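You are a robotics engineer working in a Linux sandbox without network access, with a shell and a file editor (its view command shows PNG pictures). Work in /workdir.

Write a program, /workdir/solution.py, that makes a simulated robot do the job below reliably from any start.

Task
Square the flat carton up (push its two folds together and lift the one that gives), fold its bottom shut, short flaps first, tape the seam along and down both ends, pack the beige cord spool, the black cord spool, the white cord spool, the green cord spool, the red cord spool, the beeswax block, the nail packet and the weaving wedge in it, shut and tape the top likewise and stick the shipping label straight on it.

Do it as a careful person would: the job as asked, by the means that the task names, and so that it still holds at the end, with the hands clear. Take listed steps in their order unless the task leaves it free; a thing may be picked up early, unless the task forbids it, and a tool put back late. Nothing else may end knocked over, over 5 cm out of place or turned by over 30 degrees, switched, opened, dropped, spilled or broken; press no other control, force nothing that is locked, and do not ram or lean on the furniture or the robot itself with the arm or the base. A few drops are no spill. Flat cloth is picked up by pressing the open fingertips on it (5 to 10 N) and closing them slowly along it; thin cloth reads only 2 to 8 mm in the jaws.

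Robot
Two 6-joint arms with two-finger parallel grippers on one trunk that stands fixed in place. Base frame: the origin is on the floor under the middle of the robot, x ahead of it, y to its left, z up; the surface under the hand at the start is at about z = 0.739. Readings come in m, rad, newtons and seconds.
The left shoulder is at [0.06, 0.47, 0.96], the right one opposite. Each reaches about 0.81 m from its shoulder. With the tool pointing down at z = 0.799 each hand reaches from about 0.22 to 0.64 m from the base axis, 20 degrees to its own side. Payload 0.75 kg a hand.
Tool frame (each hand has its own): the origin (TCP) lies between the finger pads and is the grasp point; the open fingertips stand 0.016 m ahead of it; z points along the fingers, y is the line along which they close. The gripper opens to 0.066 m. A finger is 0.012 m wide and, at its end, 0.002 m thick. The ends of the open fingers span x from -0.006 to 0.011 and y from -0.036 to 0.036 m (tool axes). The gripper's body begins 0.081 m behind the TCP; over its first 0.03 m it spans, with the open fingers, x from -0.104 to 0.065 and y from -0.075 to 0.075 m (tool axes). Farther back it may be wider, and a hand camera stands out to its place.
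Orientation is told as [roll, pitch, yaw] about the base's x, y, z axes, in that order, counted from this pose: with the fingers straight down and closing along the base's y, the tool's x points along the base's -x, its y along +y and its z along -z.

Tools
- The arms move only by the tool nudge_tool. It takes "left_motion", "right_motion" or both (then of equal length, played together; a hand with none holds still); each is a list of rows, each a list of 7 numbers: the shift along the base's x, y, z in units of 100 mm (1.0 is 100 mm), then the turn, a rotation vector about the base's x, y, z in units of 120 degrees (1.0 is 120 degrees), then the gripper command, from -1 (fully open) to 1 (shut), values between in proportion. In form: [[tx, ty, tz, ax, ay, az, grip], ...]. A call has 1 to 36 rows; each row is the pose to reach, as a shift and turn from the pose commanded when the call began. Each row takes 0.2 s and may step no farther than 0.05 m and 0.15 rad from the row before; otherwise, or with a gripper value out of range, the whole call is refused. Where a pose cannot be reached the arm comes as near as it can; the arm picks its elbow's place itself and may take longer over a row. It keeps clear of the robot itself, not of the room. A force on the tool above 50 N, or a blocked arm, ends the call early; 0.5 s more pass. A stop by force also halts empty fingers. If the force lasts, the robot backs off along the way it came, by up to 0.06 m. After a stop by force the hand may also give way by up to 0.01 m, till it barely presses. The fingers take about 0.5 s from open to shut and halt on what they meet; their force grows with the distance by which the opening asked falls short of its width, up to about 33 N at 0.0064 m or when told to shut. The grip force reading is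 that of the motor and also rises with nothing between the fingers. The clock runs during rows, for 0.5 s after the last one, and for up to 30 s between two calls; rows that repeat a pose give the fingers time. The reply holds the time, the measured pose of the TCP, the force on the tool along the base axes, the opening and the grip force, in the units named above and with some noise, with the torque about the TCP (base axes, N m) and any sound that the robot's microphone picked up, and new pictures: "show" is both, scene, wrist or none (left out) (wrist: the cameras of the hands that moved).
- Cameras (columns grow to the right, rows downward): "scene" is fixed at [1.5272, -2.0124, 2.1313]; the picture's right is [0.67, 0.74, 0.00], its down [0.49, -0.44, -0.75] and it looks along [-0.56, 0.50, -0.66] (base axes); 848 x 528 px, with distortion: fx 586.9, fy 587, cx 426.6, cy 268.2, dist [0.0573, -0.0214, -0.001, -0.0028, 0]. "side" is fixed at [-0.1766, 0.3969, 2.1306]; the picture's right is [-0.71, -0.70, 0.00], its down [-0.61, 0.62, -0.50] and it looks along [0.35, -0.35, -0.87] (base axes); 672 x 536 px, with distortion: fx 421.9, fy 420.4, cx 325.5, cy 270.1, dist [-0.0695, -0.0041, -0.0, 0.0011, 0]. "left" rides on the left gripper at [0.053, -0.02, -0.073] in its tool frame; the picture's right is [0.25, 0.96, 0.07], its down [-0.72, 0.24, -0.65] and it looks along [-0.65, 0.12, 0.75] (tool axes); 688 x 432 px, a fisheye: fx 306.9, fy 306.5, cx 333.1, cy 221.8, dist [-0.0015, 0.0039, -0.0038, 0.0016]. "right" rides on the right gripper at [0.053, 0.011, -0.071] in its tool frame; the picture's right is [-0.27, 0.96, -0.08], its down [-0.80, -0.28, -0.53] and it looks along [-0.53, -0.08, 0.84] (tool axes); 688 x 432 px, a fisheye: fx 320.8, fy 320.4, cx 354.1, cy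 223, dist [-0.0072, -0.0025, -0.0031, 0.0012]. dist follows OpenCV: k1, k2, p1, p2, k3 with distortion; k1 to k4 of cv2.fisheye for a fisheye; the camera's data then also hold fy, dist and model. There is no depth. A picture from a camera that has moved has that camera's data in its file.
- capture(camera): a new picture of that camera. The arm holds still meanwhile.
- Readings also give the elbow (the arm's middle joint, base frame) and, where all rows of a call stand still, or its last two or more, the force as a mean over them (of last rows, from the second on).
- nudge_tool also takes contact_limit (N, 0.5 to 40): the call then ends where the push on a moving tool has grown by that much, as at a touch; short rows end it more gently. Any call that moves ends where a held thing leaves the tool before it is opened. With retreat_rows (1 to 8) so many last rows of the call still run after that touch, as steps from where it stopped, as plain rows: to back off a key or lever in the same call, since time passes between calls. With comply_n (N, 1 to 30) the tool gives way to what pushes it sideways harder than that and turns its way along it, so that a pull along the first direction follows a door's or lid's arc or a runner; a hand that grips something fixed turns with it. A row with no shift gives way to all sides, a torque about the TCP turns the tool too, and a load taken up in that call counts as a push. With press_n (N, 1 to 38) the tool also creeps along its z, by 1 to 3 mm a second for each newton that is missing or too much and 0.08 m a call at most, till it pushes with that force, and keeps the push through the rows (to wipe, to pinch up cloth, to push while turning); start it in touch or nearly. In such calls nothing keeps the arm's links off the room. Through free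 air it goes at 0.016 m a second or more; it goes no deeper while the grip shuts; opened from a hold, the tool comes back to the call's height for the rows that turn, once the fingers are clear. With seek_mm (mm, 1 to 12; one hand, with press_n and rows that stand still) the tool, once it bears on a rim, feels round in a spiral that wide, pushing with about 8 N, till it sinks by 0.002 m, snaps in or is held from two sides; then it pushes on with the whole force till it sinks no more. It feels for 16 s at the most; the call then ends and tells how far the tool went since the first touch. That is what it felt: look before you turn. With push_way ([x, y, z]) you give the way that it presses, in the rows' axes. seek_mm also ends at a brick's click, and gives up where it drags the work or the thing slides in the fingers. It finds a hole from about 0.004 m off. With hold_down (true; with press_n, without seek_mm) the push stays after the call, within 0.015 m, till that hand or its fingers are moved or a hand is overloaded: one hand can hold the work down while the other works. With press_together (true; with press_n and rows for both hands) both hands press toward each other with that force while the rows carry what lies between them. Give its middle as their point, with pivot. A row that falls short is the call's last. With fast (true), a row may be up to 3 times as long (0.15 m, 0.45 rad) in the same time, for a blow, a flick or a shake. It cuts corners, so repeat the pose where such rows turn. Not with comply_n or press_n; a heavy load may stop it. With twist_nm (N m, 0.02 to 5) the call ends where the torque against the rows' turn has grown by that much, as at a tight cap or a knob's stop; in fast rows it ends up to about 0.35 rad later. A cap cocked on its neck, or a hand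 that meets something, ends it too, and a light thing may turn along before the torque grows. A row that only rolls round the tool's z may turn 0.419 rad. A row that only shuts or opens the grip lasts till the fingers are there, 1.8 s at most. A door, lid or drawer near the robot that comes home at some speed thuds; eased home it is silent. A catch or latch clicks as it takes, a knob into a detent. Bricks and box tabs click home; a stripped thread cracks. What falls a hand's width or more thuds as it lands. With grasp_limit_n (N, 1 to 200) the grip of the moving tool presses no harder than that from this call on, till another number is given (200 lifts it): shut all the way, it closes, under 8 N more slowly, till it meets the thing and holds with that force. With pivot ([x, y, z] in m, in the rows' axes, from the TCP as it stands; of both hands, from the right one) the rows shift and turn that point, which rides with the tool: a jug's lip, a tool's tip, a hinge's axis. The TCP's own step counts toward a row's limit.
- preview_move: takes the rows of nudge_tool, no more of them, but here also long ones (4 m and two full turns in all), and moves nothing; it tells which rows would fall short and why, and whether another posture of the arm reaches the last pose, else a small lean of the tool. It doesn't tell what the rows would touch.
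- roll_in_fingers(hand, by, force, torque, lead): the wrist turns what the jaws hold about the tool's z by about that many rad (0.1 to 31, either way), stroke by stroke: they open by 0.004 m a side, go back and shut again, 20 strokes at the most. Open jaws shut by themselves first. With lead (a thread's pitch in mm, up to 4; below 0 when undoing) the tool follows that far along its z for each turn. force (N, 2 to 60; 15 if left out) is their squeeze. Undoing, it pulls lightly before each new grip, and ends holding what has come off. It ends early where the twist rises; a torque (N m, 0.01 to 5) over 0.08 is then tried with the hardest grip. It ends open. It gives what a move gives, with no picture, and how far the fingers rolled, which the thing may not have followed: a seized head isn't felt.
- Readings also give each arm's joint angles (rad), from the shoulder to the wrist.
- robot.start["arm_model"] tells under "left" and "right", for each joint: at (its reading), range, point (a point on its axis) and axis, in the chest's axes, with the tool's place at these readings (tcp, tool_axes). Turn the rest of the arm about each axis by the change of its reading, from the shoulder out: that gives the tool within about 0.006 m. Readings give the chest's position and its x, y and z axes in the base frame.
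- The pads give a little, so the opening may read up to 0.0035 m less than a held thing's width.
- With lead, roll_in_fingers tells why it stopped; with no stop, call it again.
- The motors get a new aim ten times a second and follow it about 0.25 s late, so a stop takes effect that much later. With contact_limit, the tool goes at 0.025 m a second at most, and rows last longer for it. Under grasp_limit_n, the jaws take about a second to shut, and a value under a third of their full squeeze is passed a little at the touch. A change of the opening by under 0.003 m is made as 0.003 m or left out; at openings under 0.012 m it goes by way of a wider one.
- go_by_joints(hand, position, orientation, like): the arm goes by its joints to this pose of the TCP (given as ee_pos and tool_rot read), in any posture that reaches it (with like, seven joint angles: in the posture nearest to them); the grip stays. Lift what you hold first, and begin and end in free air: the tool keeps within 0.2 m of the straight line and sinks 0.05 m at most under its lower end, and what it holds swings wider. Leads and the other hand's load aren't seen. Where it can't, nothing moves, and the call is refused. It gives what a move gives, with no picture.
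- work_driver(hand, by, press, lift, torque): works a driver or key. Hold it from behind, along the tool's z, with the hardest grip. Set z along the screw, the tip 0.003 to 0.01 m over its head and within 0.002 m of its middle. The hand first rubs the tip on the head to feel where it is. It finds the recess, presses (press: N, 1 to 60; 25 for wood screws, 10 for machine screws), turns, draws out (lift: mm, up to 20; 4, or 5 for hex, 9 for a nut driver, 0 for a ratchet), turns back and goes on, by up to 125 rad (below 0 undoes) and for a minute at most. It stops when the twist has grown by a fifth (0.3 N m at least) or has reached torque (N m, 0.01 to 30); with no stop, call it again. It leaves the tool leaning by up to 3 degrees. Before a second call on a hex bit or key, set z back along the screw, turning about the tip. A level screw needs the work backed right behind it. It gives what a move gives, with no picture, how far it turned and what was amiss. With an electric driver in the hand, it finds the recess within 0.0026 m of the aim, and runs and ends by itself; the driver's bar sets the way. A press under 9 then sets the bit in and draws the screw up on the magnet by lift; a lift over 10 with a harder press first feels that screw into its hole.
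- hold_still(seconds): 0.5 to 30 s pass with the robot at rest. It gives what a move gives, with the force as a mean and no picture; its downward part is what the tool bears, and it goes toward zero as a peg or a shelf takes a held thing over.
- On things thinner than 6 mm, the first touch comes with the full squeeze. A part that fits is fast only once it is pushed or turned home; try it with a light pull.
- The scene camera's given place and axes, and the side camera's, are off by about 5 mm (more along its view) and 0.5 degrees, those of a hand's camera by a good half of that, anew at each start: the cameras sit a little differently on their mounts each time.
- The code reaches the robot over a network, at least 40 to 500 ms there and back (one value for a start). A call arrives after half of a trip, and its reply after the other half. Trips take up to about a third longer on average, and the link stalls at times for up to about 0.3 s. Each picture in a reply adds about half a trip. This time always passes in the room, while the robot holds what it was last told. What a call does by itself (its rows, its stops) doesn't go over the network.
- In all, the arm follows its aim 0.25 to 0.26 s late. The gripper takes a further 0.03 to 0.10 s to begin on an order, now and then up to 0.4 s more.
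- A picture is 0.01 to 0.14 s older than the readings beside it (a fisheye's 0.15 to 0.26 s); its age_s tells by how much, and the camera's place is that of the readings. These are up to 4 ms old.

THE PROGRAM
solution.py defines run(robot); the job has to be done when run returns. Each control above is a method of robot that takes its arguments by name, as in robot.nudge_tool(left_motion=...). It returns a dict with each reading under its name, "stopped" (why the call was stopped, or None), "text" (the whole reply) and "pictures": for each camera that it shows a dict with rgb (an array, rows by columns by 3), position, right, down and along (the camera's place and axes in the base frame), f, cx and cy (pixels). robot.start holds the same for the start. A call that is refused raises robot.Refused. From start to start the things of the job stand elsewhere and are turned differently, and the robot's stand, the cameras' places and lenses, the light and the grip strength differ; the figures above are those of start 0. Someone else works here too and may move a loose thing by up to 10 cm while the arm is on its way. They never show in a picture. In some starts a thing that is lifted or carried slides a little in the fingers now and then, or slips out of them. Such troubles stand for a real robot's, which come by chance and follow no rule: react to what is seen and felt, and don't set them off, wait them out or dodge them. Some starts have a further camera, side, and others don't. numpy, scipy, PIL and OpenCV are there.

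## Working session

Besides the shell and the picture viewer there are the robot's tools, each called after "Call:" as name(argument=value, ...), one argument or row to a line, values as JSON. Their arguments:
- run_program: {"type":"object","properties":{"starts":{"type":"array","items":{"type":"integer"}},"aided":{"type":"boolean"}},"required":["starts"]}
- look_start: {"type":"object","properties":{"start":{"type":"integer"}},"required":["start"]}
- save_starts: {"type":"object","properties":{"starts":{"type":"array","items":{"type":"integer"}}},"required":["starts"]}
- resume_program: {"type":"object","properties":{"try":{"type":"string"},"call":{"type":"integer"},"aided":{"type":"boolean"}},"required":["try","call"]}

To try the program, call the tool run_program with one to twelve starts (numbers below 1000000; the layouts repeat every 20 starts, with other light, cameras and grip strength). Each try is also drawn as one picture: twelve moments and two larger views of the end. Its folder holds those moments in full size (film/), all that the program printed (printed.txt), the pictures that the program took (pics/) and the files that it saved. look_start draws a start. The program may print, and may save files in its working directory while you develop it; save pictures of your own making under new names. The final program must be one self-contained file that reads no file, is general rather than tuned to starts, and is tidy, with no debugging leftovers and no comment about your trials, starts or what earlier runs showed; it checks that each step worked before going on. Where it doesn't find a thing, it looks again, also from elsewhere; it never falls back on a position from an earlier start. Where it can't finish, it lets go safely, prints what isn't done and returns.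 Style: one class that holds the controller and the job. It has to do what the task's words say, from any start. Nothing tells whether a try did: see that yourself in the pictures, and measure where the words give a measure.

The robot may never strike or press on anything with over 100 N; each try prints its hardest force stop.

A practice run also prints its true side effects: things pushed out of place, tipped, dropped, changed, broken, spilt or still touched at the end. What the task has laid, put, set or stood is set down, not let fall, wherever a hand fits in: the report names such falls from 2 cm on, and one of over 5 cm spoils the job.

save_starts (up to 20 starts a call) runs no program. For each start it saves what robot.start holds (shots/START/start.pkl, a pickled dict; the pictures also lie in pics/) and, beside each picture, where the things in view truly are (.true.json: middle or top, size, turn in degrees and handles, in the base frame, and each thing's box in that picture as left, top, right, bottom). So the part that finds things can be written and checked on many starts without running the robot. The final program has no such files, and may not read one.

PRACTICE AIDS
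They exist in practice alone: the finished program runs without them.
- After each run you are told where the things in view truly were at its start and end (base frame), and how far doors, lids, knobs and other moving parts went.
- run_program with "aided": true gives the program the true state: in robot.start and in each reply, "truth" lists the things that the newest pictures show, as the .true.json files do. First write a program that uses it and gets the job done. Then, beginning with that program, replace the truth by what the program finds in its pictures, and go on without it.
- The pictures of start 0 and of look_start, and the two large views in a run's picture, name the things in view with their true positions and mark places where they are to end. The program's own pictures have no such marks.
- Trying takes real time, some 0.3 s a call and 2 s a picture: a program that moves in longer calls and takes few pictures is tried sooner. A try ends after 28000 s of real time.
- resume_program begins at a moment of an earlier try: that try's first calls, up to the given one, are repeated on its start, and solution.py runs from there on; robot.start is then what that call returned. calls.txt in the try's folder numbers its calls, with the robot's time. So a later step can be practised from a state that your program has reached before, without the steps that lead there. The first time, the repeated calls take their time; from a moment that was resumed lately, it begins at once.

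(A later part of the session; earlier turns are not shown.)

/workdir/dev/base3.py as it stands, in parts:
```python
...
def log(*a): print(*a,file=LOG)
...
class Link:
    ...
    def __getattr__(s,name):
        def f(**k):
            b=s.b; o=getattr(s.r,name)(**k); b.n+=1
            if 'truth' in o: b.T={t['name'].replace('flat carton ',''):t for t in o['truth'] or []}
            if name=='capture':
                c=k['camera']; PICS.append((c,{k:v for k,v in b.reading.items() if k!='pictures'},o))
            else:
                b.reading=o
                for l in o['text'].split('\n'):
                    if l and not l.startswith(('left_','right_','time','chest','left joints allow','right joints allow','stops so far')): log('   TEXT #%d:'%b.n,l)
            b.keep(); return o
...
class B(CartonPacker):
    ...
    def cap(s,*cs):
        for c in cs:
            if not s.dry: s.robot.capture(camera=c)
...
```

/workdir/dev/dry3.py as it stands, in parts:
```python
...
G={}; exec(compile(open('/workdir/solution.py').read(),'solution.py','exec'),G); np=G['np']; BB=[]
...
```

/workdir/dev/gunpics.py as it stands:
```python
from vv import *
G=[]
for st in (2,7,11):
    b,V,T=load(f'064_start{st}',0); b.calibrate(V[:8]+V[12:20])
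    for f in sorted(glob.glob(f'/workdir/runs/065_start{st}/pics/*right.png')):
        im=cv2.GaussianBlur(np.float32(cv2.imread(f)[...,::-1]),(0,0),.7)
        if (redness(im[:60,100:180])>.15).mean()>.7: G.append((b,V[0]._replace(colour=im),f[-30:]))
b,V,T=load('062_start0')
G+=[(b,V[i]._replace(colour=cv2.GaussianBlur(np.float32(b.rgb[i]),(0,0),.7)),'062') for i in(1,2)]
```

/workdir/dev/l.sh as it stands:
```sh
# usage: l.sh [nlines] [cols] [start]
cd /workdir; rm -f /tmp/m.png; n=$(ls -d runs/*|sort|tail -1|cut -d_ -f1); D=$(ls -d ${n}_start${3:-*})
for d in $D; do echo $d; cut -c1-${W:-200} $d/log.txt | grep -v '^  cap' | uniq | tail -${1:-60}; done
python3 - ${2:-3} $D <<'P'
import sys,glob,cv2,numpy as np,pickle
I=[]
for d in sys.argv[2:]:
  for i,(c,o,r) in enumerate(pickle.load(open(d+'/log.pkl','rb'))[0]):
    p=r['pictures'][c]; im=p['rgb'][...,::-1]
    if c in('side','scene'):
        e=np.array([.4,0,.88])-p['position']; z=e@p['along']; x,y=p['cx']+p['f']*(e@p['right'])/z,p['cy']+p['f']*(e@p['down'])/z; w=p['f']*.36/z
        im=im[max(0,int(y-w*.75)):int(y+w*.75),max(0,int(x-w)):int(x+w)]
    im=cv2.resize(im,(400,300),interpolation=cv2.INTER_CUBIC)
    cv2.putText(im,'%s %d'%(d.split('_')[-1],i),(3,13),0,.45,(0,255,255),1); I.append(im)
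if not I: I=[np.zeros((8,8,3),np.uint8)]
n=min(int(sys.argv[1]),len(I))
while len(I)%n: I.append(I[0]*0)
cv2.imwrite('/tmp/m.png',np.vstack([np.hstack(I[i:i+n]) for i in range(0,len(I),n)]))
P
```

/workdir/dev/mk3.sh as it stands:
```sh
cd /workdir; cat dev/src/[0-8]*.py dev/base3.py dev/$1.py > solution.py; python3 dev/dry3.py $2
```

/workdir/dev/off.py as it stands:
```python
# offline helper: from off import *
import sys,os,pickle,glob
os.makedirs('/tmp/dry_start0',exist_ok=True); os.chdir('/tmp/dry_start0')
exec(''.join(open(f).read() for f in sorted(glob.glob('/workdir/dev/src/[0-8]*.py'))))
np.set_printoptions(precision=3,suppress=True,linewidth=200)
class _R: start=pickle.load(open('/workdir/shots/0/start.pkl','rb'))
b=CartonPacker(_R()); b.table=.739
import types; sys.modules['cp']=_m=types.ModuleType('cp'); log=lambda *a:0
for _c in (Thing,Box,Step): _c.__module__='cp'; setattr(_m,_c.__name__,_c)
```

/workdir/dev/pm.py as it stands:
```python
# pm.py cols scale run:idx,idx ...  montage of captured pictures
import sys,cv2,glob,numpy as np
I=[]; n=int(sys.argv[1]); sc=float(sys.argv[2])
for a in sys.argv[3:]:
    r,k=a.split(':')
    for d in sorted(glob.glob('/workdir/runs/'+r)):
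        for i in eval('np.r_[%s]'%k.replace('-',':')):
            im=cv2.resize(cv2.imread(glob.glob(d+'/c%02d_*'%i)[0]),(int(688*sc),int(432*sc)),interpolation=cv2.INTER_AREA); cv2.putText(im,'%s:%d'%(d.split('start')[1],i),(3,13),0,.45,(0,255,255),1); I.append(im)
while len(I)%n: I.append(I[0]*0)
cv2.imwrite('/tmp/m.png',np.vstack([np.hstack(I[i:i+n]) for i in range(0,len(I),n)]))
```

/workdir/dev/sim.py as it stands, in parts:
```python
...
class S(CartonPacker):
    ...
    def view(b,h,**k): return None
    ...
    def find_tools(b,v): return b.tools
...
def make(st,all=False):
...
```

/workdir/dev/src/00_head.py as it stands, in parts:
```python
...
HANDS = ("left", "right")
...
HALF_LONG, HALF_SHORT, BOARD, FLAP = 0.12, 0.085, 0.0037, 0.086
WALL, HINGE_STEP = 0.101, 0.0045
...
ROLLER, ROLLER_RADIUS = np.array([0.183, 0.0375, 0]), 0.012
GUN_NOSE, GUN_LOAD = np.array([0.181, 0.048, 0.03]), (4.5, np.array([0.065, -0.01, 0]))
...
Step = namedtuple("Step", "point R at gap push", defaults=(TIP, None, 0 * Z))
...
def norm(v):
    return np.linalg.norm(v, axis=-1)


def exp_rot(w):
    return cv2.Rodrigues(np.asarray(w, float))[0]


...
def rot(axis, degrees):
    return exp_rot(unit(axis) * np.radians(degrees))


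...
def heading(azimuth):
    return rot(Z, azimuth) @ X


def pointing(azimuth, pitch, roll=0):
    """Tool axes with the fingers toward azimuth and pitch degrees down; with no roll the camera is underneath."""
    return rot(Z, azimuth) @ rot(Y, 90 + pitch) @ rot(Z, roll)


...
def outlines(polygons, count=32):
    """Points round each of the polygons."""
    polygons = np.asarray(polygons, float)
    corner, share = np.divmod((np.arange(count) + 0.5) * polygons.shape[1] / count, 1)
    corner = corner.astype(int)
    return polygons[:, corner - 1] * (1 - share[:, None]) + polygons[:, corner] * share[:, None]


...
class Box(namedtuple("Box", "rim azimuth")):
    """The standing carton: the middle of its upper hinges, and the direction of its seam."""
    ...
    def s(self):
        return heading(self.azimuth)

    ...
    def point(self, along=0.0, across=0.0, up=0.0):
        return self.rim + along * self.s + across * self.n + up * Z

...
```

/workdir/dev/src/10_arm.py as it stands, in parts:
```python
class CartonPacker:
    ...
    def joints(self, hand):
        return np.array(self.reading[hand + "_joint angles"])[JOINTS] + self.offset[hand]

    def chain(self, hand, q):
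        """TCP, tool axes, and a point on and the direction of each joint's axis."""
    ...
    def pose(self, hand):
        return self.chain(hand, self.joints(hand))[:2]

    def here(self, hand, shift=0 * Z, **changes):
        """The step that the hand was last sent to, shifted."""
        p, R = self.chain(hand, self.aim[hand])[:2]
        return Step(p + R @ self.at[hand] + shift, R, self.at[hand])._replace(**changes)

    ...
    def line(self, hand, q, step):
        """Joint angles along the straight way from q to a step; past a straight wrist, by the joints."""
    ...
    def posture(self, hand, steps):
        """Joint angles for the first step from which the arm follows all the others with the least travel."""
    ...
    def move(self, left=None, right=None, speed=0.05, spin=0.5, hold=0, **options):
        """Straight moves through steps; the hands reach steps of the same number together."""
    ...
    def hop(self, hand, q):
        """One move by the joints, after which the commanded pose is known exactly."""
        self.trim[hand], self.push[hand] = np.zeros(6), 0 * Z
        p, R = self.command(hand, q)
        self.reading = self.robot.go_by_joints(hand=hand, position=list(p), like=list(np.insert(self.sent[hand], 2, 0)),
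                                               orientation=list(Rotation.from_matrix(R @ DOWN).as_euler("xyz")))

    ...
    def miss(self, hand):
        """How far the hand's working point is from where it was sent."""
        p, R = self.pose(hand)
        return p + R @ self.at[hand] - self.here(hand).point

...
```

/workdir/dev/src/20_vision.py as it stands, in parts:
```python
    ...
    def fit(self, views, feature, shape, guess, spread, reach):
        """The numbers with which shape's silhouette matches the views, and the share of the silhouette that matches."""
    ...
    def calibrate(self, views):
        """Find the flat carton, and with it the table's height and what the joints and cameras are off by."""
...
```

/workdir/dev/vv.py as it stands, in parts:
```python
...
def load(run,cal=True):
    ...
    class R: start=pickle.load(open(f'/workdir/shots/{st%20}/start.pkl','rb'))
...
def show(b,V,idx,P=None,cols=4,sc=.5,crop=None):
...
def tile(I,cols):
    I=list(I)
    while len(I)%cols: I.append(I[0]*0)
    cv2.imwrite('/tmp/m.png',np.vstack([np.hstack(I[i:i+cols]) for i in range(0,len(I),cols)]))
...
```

View /tmp/m.png

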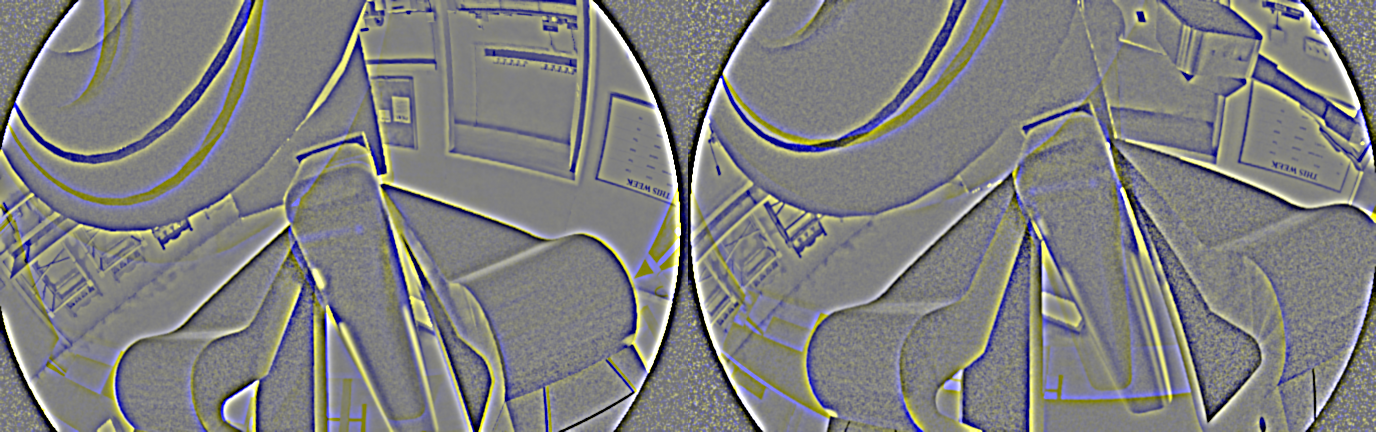

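```bash
cd /workdir && cat > /tmp/u.py <<'E'
import sys; sys.path.insert(0,'/workdir/dev')
from vv import *
C={}
for st in (2,7,11):
    b,V,T=load(f'064_start{st}',0); b.calibrate(V[:8]+V[12:20]); C[st]=dict(offset=b.offset,mount=b.mount,table=b.table)
pickle.dump(C,open('/workdir/dev/calib3.pkl','wb'))
E
python3 /tmp/u.py; cat >> dev/base3.py <<'E'
def _troll(s,tag=''):
    g=s.T.get('red tape gun'); i=s.T.get('inside')
    if i: s.tb=Box(np.array([*i['top'][:2],s.box.rim[2]+.0015]),(i['yaw']-60)%180+60)
    if not g or not hasattr(s,'tb'): return log('no truth')
    h,c=np.array(g['handles'][0]),np.array(g['centre']); R=s.pose('right')[1]; from scipy.optimize import least_squares as ls
    f=lambda w:np.r_[(R@exp_rot(w)@[.094,-.0152,0]-c+h)*1000,np.degrees(np.arccos(-(R@exp_rot(w))[2,2]))-g['tilt'],w[0]*100]
    w=ls(f,np.zeros(3)).x; G=R@exp_rot(w); M=np.array([s.tb.s,s.tb.n,Z]); I=lambda v:(v*1000).round().astype(int); M2=np.array([s.box.s,s.box.n,Z])
    log('#%d'%s.n,tag,'aim',I(M2@(s.here('right').point-s.box.point(up=BOARD))),'miss',I(M2@s.miss('right')),'true',I(M@(h+G@(ROLLER+.05*X)-s.tb.point(up=BOARD))),'piv,tw',np.degrees(w[1:]).round().astype(int),'tilt',g['tilt']-90,'gap%.1f'%(1e3*s.reading['right_finger_gap']),'F',(M2@s.reading['right_wrist_force']).round().astype(int),s.sounds); s.sounds=''
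B.troll=_troll
E
sed -i "s/'stops so far')/'stops so far','heard: rip','heard: snap')/" dev/base3.py
cat > dev/f20.py <<'E'
def exp(b):
    if b.dry: return
    b.__dict__.update(pickle.load(open('/workdir/dev/calib3.pkl','rb'))[b.st]); x,y,az={7:(.39,0,143.9),2:(.389,-.001,145.1)}[b.st]
    box=b.box=Box(np.array([x,y,b.table+WALL+FLAP]),az); b.aim={h:b.joints(h) for h in HANDS}; b.gap['right']=0; b.load['right']=GUN_LOAD; b.at['right']=ROLLER
    b.hop('right',b.aim['right']); b.cap('left','right','scene')
    def roller(along, up, lean, forward=0.0, down=0.0):
        return Step(box.point(along, 0, BOARD + up), pointing(box.azimuth - 90, 0, -lean), ROLLER, 0, forward * box.s - down * Z)
    wall, top = HALF_LONG + BOARD + ROLLER_RADIUS, ROLLER_RADIUS
    for k,a in enumerate([(-wall-.03,.05,10),(-wall-.02,-.045,0),(-wall,-.045,0,3),(-wall,-.045,0,8),(-wall,-.004,3,8,-2),(-wall,top,8,2.5,-1),(-.124,top+.002,10),(-.124,top,10,0,7),(-.1,top,10,1,7),(-.075,top,10,1,7),(-.05,top,10,1,7)]):
        b.move(right=roller(*a),speed=.025); b.troll(a[2:])
        if k in(0,1,10): b.view('left'); b.view('right')
E
sh dev/mk3.sh f20
```

```text
dry END 0
```

Call:
resume_program(
  try="065_start7",
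  call=246,
  aided=true,
)

```text
start 7: the program ran to its end; ended at 678 s after 27 calls; force stops 0; side effects: mo carton back bottom is still touched; mo carton front bottom is still touched; mo gun is still touched; picture: runs/066_start7/film.png
truly, at the start (base frame, m): flat carton middle [0.447, 0.066, 0.745], turned -96.0 degrees; beige cord spool middle [0.379, 0.359, 0.765], turned -93.0 degrees; flat carton inside top [0.403, 0.071, 0.831], turned -96.0 degrees; black cord spool middle [0.476, 0.272, 0.765], turned -45.0 degrees; white cord spool middle [0.536, 0.366, 0.765], turned -4.0 degrees; green cord spool middle [0.334, 0.305, 0.765], turned 31.0 degrees; red cord spool middle [0.453, 0.342, 0.765], turned 115.0 degrees; beeswax block middle [0.568, 0.27, 0.754], turned -69.0 degrees; nail packet middle [0.666, 0.356, 0.757], turned -61.0 degrees; weaving wedge middle [0.636, 0.19, 0.753], turned -95.0 degrees; shipping label middle [0.557, -0.332, 0.818], turned -96.0 degrees; flat carton back bottom flap middle [0.336, -0.093, 0.755], turned to 0.0 degrees (shut 90.0, open 0.0); flat carton front bottom flap middle [0.354, 0.076, 0.745], turned to 0.0 degrees (shut 90.0, open 0.0); flat carton left bottom flap middle [0.361, 0.11, 0.752], turned to 0.0 degrees (shut 90.0, open 0.0); flat carton back wall middle [0.43, -0.103, 0.755], turned to 178.0 degrees (shut 90.0, open 0.0); flat carton right bottom flap middle [0.337, -0.129, 0.748], turned to -0.0 degrees (shut 90.0, open 0.0)
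truly, at the end (base frame, m): flat carton middle [0.33, -0.066, 0.879], turned -35.0 degrees; beige cord spool middle [0.379, 0.359, 0.765], turned -93.0 degrees; flat carton inside top [0.38, 0.005, 0.924], turned -35.0 degrees; black cord spool middle [0.481, 0.27, 0.765], turned -44.0 degrees; white cord spool middle [0.536, 0.366, 0.765], turned -4.0 degrees; green cord spool middle [0.334, 0.305, 0.765], turned 31.0 degrees; red cord spool middle [0.453, 0.342, 0.765], turned 115.0 degrees; beeswax block middle [0.568, 0.27, 0.754], turned -69.0 degrees; nail packet middle [0.666, 0.356, 0.757], turned -61.0 degrees; weaving wedge middle [0.636, 0.19, 0.753], turned -95.0 degrees; shipping label middle [0.557, -0.332, 0.818], turned -96.0 degrees; flat carton left bottom flap middle [0.315, 0.05, 0.926], turned to 90.0 degrees (shut 90.0, open 0.0); red tape gun middle [0.448, -0.031, 1.094], turned -1.0 degrees; flat carton front bottom flap middle [0.355, -0.031, 0.93], turned to 90.3 degrees (shut 90.0, open 0.0); flat carton back bottom flap middle [0.405, 0.041, 0.93], turned to 90.3 degrees (shut 90.0, open 0.0); flat carton left wall middle [0.28, 0.075, 0.879], turned to 89.7 degrees (shut 90.0, open 0.0)
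truly, parts that move: flat carton back bottom flap turns from 90 (shut) to 0 (open) degrees: 0 at the start, 0 to 90.3 on the way, 90.3 at the end; flat carton front bottom flap turns from 90 (shut) to 0 (open) degrees: 0 at the start, 0 to 90.3 on the way, 90.3 at the end; flat carton left bottom flap turns from 90 (shut) to 0 (open) degrees: 0 at the start, 0 to 102.7 on the way, 90 at the end; flat carton back wall turns from 90 (shut) to 0 (open) degrees: 178 at the start, 45 to 178 on the way, 90.3 at the end; flat carton right bottom flap turns from 90 (shut) to 0 (open) degrees: -0 at the start, -0 to 96.3 on the way, 87.3 at the end; flat carton left wall turns from 90 (shut) to 0 (open) degrees: 2 at the start, 2 to 135 on the way, 89.7 at the end; flat carton back top flap turns from 90 (shut) to 0 (open) degrees: 0 at the start, 0 to 0 on the way, 0 at the end; flat carton front top flap turns from 90 (shut) to 0 (open) degrees: 0 at the start, 0 to 0.6 on the way, 0.6 at the end
```

```bash
cd /workdir && sh dev/l.sh 30 | tr -s ' '; python3 dev/pm.py 3 0.7 '066*:3,5,7'
```

```text
runs/066_start7
#5 (10,) aim [-166 0 50] miss [3 0 2] true [-161 10 57] piv,tw [-2 0] tilt 1 gap22.7 F [ 3 -6 -5] 
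#10 (0,) aim [-156 0 -45] miss [0 1 3] true [-157 15 -37] piv,tw [-3 0] tilt 2 gap22.7 F [-2 1 -1] 
#15 (0, 3) aim [-136 0 -45] miss [-2 1 -4] true [-137 14 -45] piv,tw [-3 0] tilt 1 gap22.7 F [-5 7 -7] 
#16 (0, 8) aim [-136 0 -45] miss [12 2 -4] true [-137 36 -45] piv,tw [-9 -5] tilt 8 gap22.3 F [-7 10 -6] 
#17 (3, 8, -2) aim [-136 0 -4] miss [22 7 9] true [-127 40 9] piv,tw [-9 -5] tilt 10 gap22.3 F [-3 0 -6] 
#18 (8, 2.5, -1) aim [-136 0 12] miss [19 3 -2] true [-130 36 16] piv,tw [-9 -5] tilt 9 gap22.3 F [-2 2 -8] 
#19 (10,) aim [-124 0 14] miss [ 2 0 -2] true [-136 31 17] piv,tw [-9 -5] tilt 8 gap22.3 F [-3 9 -5] 
#20 (10, 0, 7) aim [-124 0 12] miss [ 3 -4 -6] true [-134 28 9] piv,tw [-9 -4] tilt 7 gap22.3 F [ 0 1 -2] 
#21 (10, 1, 7) aim [-100 0 12] miss [-21 -8 -16] true [-134 24 1] piv,tw [-9 -5] tilt 6 gap22.3 F [-6 9 -4] 
#22 (10, 1, 7) aim [-75 0 12] miss [-39 -7 -11] true [-128 26 7] piv,tw [-10 -5] tilt 7 gap22.3 F [-8 8 -2] 
#23 (10, 1, 7) aim [-50 0 12] miss [ 3 -1 -4] true [-61 32 13] piv,tw [-10 -5] tilt 8 gap22.3 F [-2 8 1] 
END 27
```

View /tmp/m.png

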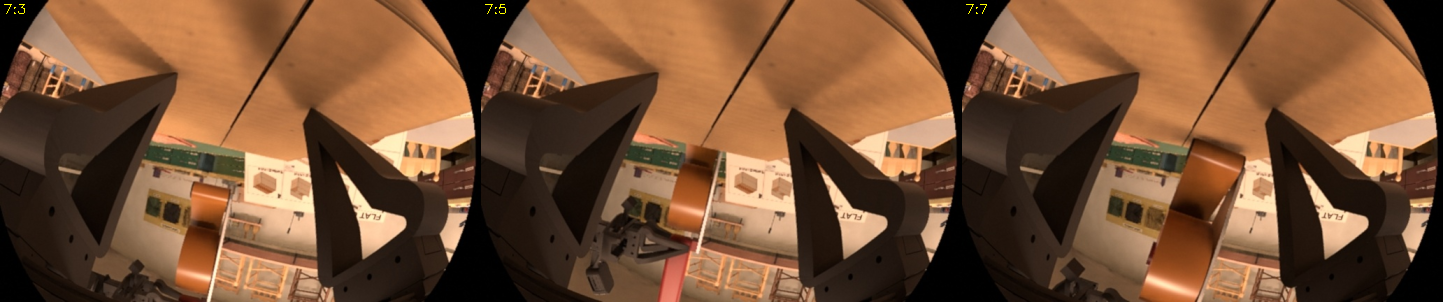

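```bash
cd /workdir
cat > /tmp/u.py <<'E'
import sys; sys.path.insert(0,'/workdir/dev')
from gunpics import *
def gun(d):
    c=np.array(list(product((d[0],d[1]),(-d[2],d[2]),(-d[3],d[3]))))
    return np.r_[outlines(c[[[0,1,3,2],[4,5,7,6],[0,1,5,4],[2,3,7,6],[0,2,6,4],[1,3,7,5]]],64),outlines([[[.0767,-.0227,d[4]]+d[5]*heading(a) for a in range(0,360,5)]],64)]
d0=np.array([-.111,.012,.0105,.014,-.024,.038]); I=[]
for k,(b,v,f) in enumerate(G):
    p,R=b.chain('right',v.q+b.offset['right'])[:2]; sh=lambda x:p+(gun(x[6:])@exp_rot(x[3:6]).T+x[:3])@R.T
    x,m=b.fit([v],redness,sh,np.r_[0,0,.005,0,0,0,d0],[.02,.003,.02,.1,.15,.05,0,.005,.001,.002,.002,.002],70); print(k,(x[:3]*1000).round(),np.degrees(x[3:6]).round(),(x[7:]*1000).round(1),round(m,2))
    if k in(1,3,7,17): b.rgb=[np.uint8(v.colour)]; I+=[cv2.dilate(show(b,[v],[0],sh(x),0,.8)[0],np.ones((2,2)))]
tile(I,2)
E
python3 /tmp/u.py | tr -s ' '
```

```text
0 [ 6. 0. -5.] [-2. 1. 3.] [ 15.6 10.1 14.5 -24. 38.2] 0.69
1 [ 6. 0. -3.] [ 0. -4. 1.] [ 16.8 9.9 16. -24.2 38.6] 0.63
2 [ 6. -0. -1.] [ 1. -1. 2.] [ 16.3 10.1 15. -24.2 38.5] 0.6
3 [12. 0. -0.] [ 1. -1. 2.] [ 14.6 10. 15.3 -24.2 38.3] 0.59
4 [14. 0. -3.] [ 1. -1. 1.] [ 14.7 10. 15.4 -24.1 38.2] 0.58
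5 [14. 2. -5.] [-0. -3. 7.] [ 16.7 9.7 14.8 -24.4 38.2] 0.55
6 [15. 1. -1.] [-1. 1. 7.] [ 14.1 10.4 14.9 -24.1 37.8] 0.53
7 [ 3. -0. -1.] [-6. -0. 2.] [ 13.2 9.8 13.9 -24.3 37.8] 0.74
8 [ 2. 0. -2.] [-5. 0. 4.] [ 18.9 8.9 14.7 -24.5 38.7] 0.56
9 [ 3. 0. -0.] [-5. -0. 2.] [ 16.9 9.5 16.2 -24.4 38.7] 0.75
10 [ 3. 2. -2.] [ 1. -7. -4.] [ 19.1 9.1 15.2 -24. 38.6] 0.63
11 [ 4. 1. -3.] [-2. 2. 3.] [ 12.1 9.9 13.6 -24.5 37.6] 0.71
12 [ 2. -0. -2.] [-3. 2. 3.] [ 16.4 9.6 16.5 -24. 38.3] 0.73
13 [ 0. 0. -1.] [-2. -2. 2.] [ 18.8 9.4 15.9 -24.2 38.8] 0.78
14 [-0. -0. -2.] [-2. -1. 4.] [ 19.7 9.1 14.7 -24.4 38.9] 0.67
15 [0. 0. 0.] [-2. -2. 1.] [ 18.5 9.5 14.9 -24.4 38.9] 0.77
16 [0. 0. 0.] [-2. -2. 1.] [ 18.7 9.5 14.8 -24.4 38.8] 0.8
17 [ 6. 1. -3.] [-0. 3. 4.] [ 16.7 9.6 16.1 -24.1 38.4] 0.71
18 [12. 2. 12.] [1. 5. 1.] [ 17.2 9. 15.6 -24.1 38.3] 0.7
```

View /tmp/m.png

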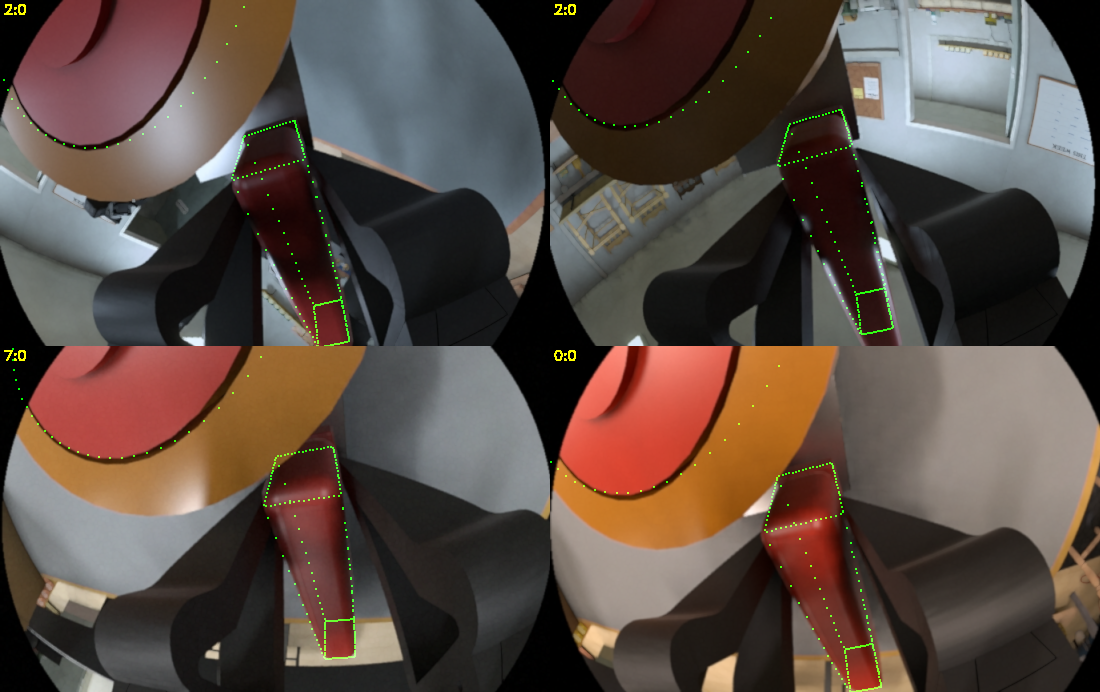

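```bash
cd /workdir && cat > /tmp/u.py <<'E'
import sys; sys.path.insert(0,'/workdir/dev')
from gunpics import *
def gun(d):
    c=np.array(list(product((d[0],d[1]),(-d[2],d[2]),(-d[3],d[3]))))
    return np.r_[outlines(c[[[0,1,3,2],[4,5,7,6],[0,1,5,4],[2,3,7,6],[0,2,6,4],[1,3,7,5]]]),outlines([[d[4:7]+d[7]*heading(a+k) for a in range(0,360,5)] for k in range(0,11,2)])]
d0=np.array([-.111,.015,.0105,.015,.0767,-.029,-.024,.038]); I=[]
for st in (11,7,2,6):
    b,V,T=load(f'064_start{st}',0); f,m=b.calibrate(V[:8]+V[12:20]); h=b.find_tools(V[8:12])[1]
    def shape(x): return gun(x[3:])@(rot(Z,x[2])@pointing(0,90,180)).T+[x[0],x[1],b.table+.03]
    g=h.foot+.05*heading(h.azimuth)
    x,m=b.fit(V[8:12]+V[:2],redness,shape,np.r_[g[:2],h.azimuth,d0],[.02,.02,10,.01,0,.005,.01,.01,.01,.01,.01],20); print(st,(x[3:]*1e3).round(1),m,x[2]-f[3]-T['red tape gun']['yaw']+T['flat carton']['yaw']+90)
for k,(b,v,f) in enumerate(G):
    p,R=b.chain('right',v.q+b.offset['right'])[:2]; sh=lambda x:p+(gun(x[6:])@exp_rot(x[3:6]).T+x[:3])@R.T
    x,m=b.fit([v],redness,sh,np.r_[0,0,.005,0,0,0,d0],[.02,.003,.02,.1,.15,.05,.003,0,.001,.002,.005,.005,.002,.002],70); print(k,(x[:3]*1000).round(),np.degrees(x[3:6]).round(),(x[6:]*1000).round(1),round(m,2))
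E
python3 /tmp/u.py | tr -s ' '
```

```text
11 [-110.2 15. 10.1 14.4 76.8 -26.3 -22.7 37. ] 0.9654427645788337 0.28827332991815524
7 [-113.3 15. 10.1 14. 74.9 -25.6 -23.9 37. ] 0.9631675874769797 0.5042963348057867
2 [-111.9 15. 10.3 14.3 75.3 -25.9 -23.6 37.3] 0.9666048237476809 0.4641285763602383
6 [-111.2 15. 10. 13.8 75.7 -24.9 -21.3 36.9] 0.9777777777777777 0.6645652512654152
0 [ 4. -1. -1.] [-3. -1. 2.] [-111.2 15. 10.3 15.4 76.1 -30. -24. 37.9] 0.74
1 [7. 0. 2.] [ 0. -7. 0.] [-111.2 15. 10.2 15.8 73.6 -32.4 -24.2 38.1] 0.69
2 [ 7. -1. 3.] [-1. -5. 1.] [-111. 15. 10.2 15. 74.4 -31.9 -24.4 38.3] 0.68
3 [12. 0. 2.] [ 0. -6. 1.] [-111.3 15. 10.1 15.1 75. -30.3 -24.2 38.3] 0.66
4 [13. -0. 2.] [ 0. -5. 1.] [-111.3 15. 10. 14.7 74.3 -32.4 -24.4 38.3] 0.67
5 [14. 1. 2.] [ 0. -2. 7.] [-111. 15. 10.6 15.5 76.9 -28.5 -23.9 38. ] 0.55
6 [15. 1. 0.] [ 1. -3. 7.] [-111.1 15. 10.5 15.2 75.9 -26.5 -24. 38.5] 0.61
7 [ 0. -0. 3.] [-5. -1. 2.] [-111.3 15. 10.1 15.3 77.8 -29.4 -23.9 37.7] 0.77
8 [2. 0. 3.] [-7. -2. 4.] [-111.6 15. 9.5 15.3 74.5 -32.6 -24.3 37.9] 0.56
9 [ 1. -0. 3.] [-6. -2. 2.] [-111.3 15. 10.2 15.5 75.9 -30.9 -24. 37.7] 0.67
10 [6. 1. 2.] [ -1. -10. -3.] [-111.6 15. 10. 15.3 72. -31.7 -24.1 38.5] 0.71
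11 [0. 1. 2.] [-1. 1. 3.] [-111.2 15. 10.4 15.1 78.1 -29.4 -23.9 37.6] 0.67
12 [ 1. -0. 4.] [-4. -1. 3.] [-111.4 15. 9.9 16.3 74.1 -32.1 -24. 37.8] 0.74
13 [3. 0. 4.] [-3. -5. 2.] [-111.6 15. 9.6 16.3 72.2 -32.3 -24. 38. ] 0.81
14 [ 2. -0. 4.] [-4. -4. 3.] [-111.7 15. 9.5 16. 72.3 -32.8 -24.1 38. ] 0.7
15 [2. 0. 5.] [-2. -5. 1.] [-111.6 15. 9.8 15.8 73. -31.8 -24. 38.1] 0.83
16 [2. 0. 5.] [-2. -5. 1.] [-111.7 15. 9.8 15.7 72.9 -31.8 -24. 38. ] 0.82
17 [6. 0. 3.] [-4. 0. 2.] [-111.3 15. 10. 17. 74.3 -30.2 -23.9 37.9] 0.76
18 [14. 0. 17.] [1. 2. 1.] [-111.2 15. 10.3 15.4 73.1 -29.1 -24. 38.5] 0.7
```

```bash
cd /workdir && cat > /tmp/u.py <<'E'
import sys; sys.path.insert(0,'/workdir/dev')
from sim import *
b=make(0); box=Box(np.array([.39,0,b.table+.105]),145); wall=.136
def roller(along, up, lean): return Step(box.point(along, 0, BOARD + up), pointing(box.azimuth - 90, 0, -lean), ROLLER, 0)
then=[roller(-wall-.03,.05,-25),roller(-wall,-.04,-38),roller(-wall,.02,0),roller(.11,.012,15),roller(wall,-.04,58)]
def turned(yaw, pitch, roll): return rot(Z, yaw) @ rot(Y, pitch) @ rot(X, roll) @ pointing(0, 90, 180)
def steps(x,y,azimuth,pre):
    grasp=np.array([x,y,b.table+.03]); nose = grasp + turned(azimuth, 0, 0) @ GUN_NOSE
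    down = [Step(grasp + up * Z, turned(azimuth, 0, pre + 30 * up), 0 * Z, 0.05) for up in (0.18, 0.055, 0)]
    rise = [Step(nose, turned(azimuth, pitch, roll), GUN_NOSE) for pitch, roll in ((0, pre), (6, 25), (20, 55))]
    rise.append(Step(nose + 0.05 * Z, turned(-28, 45, 64), GUN_NOSE))
    return down+rise + [Step(np.array([0.5, -0.38, b.table + 0.15]), turned(-35, 90, 90), GUN_NOSE)]
for az in (-50,-35,-15,0,12,25,35):
    o=''
    for x in (.33,.38,.43,.48,.53):
        for y in(-.53,-.49,-.45,-.41,-.36):
            for k,pre in enumerate((6,10,14,18,22)):
                try: b.posture('right',steps(x,y,az,pre)+then); o+=str(k); break
                except Trouble: pass
            else: o+='-'
        o+=' '
    print(az,o)
S=steps(.4,-.43,5,6)+then; q=b.posture('right',S)
for s in S: q=b.line('right',q,s)[-1]; print(q.round(2),norm((b.chain('right',q)[2][3]-b.shoulder['right'])[:2]).round(2))
E
python3 /tmp/u.py
```

```text
-50 ---01 ---01 ---11 ---11 ---11 
-35 --000 --000 --000 --000 --001 
-15 -0000 -0000 -0000 -0000 --000 
0 00000 00000 -0000 -0000 ---00 
12 00000 -0000 --000 ----0 ----- 
25 -0000 ---00 ----0 ----- ----- 
35 --000 ----0 ----- ----- ----- 
[ 0.    0.02  1.94 -2.93 -1.21 -0.16] 0.34
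[ 0.04  0.25  2.11 -2.95 -0.79 -0.18] 0.34
[ 0.06  0.4   2.14 -2.96 -0.62 -0.18] 0.34
[ 0.05  0.38  2.13 -2.96 -0.64 -0.18] 0.34
[-0.16  0.43  1.98 -2.66 -1.   -0.54] 0.38
[-0.36  0.66  1.63 -2.43 -1.62 -0.53] 0.46
[-0.33  0.5   1.7  -1.93 -1.52  0.19] 0.44
[-0.35  0.22  1.96 -1.42 -1.36  0.95] 0.37
[ 0.32  0.53  1.54 -1.   -0.79  1.27] 0.47
[ 0.32  0.76  1.57 -0.82 -0.95  1.22] 0.47
[ 0.52  0.37  1.79 -0.7  -0.72  0.56] 0.41
[ 1.27  0.33  1.88  0.49 -0.7  -0.65] 0.39
[ 1.59  0.73  1.6   0.81 -0.94 -1.56] 0.46
```

```bash
cd /workdir && sed -i 's/    rise = \[Step(nose, turned(azimuth, pitch, roll), GUN_NOSE) for pitch, roll in ((0, pre), (6, 25), (20, 55))\]/    rise = [Step(nose, turned(azimuth-share*(azimuth+28), pitch, roll), GUN_NOSE) for share, pitch, roll in ((0, 0, pre), (0, 8, 24), (0.3, 36, 46))]/; s/turned(-28, 45, 64)/turned(-28, 55, 60)/' /tmp/u.py; python3 /tmp/u.py
```

```text
-50 ----1 ----1 ----1 ----1 ----- 
-35 ----0 ----0 ----0 ----0 ----1 
-15 --000 ---00 ---00 ---00 ----0 
0 -0000 --000 ---00 ----0 ----- 
12 -0000 --000 ---00 ----- ----- 
25 -0000 ---00 ----- ----- ----- 
35 --000 ----0 ----- ----- ----- 
[ 0.    0.02  1.94 -2.93 -1.21 -0.16] 0.34
[ 0.04  0.25  2.11 -2.95 -0.79 -0.18] 0.34
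[ 0.06  0.4   2.14 -2.96 -0.62 -0.18] 0.34
[ 0.05  0.38  2.13 -2.96 -0.64 -0.18] 0.34
[-0.14  0.43  1.95 -2.7  -1.04 -0.48] 0.39
[-0.25  0.69  1.41 -2.43 -1.74 -0.03] 0.5
[-0.33  0.63  1.43 -1.96 -1.67  0.48] 0.49
[-0.35  0.22  1.96 -1.42 -1.36  0.95] 0.37
[ 0.32  0.53  1.54 -1.   -0.79  1.27] 0.47
[ 0.32  0.76  1.57 -0.82 -0.95  1.22] 0.47
[ 0.52  0.37  1.79 -0.7  -0.72  0.56] 0.41
[ 1.27  0.33  1.88  0.49 -0.7  -0.65] 0.39
[ 1.59  0.73  1.6   0.81 -0.94 -1.56] 0.46
```

```bash
cd /workdir && sed -i 's/((0, 0, pre), (0, 8, 24), (0.3, 36, 46))/((0, 0, pre), (0, 3, 25), (0.5, 7, 60))/; s/turned(-28, 55, 60)/turned(-28, 30, 70)/' /tmp/u.py; python3 /tmp/u.py | head -15
```

```text
-50 -0001 -0001 -0011 00011 01111 
-35 00000 00000 00000 00000 00001 
-15 00000 00000 00000 00000 00000 
0 00000 00000 00000 00000 00000 
12 00000 00000 00000 00000 00000 
25 00000 00000 00000 00000 10000 
35 00000 10000 10000 11000 11110 
[ 0.    0.02  1.94 -2.93 -1.21 -0.16] 0.34
[ 0.04  0.25  2.11 -2.95 -0.79 -0.18] 0.34
[ 0.06  0.4   2.14 -2.96 -0.62 -0.18] 0.34
[ 0.05  0.38  2.13 -2.96 -0.64 -0.18] 0.34
[-0.17  0.42  2.04 -2.62 -0.92 -0.61] 0.37
[-0.38  0.57  2.06 -2.04 -1.23 -0.91] 0.36
[-0.34  0.4   2.03 -1.8  -1.37 -0.29] 0.37
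[-0.35  0.22  1.96 -1.42 -1.36  0.95] 0.37
```

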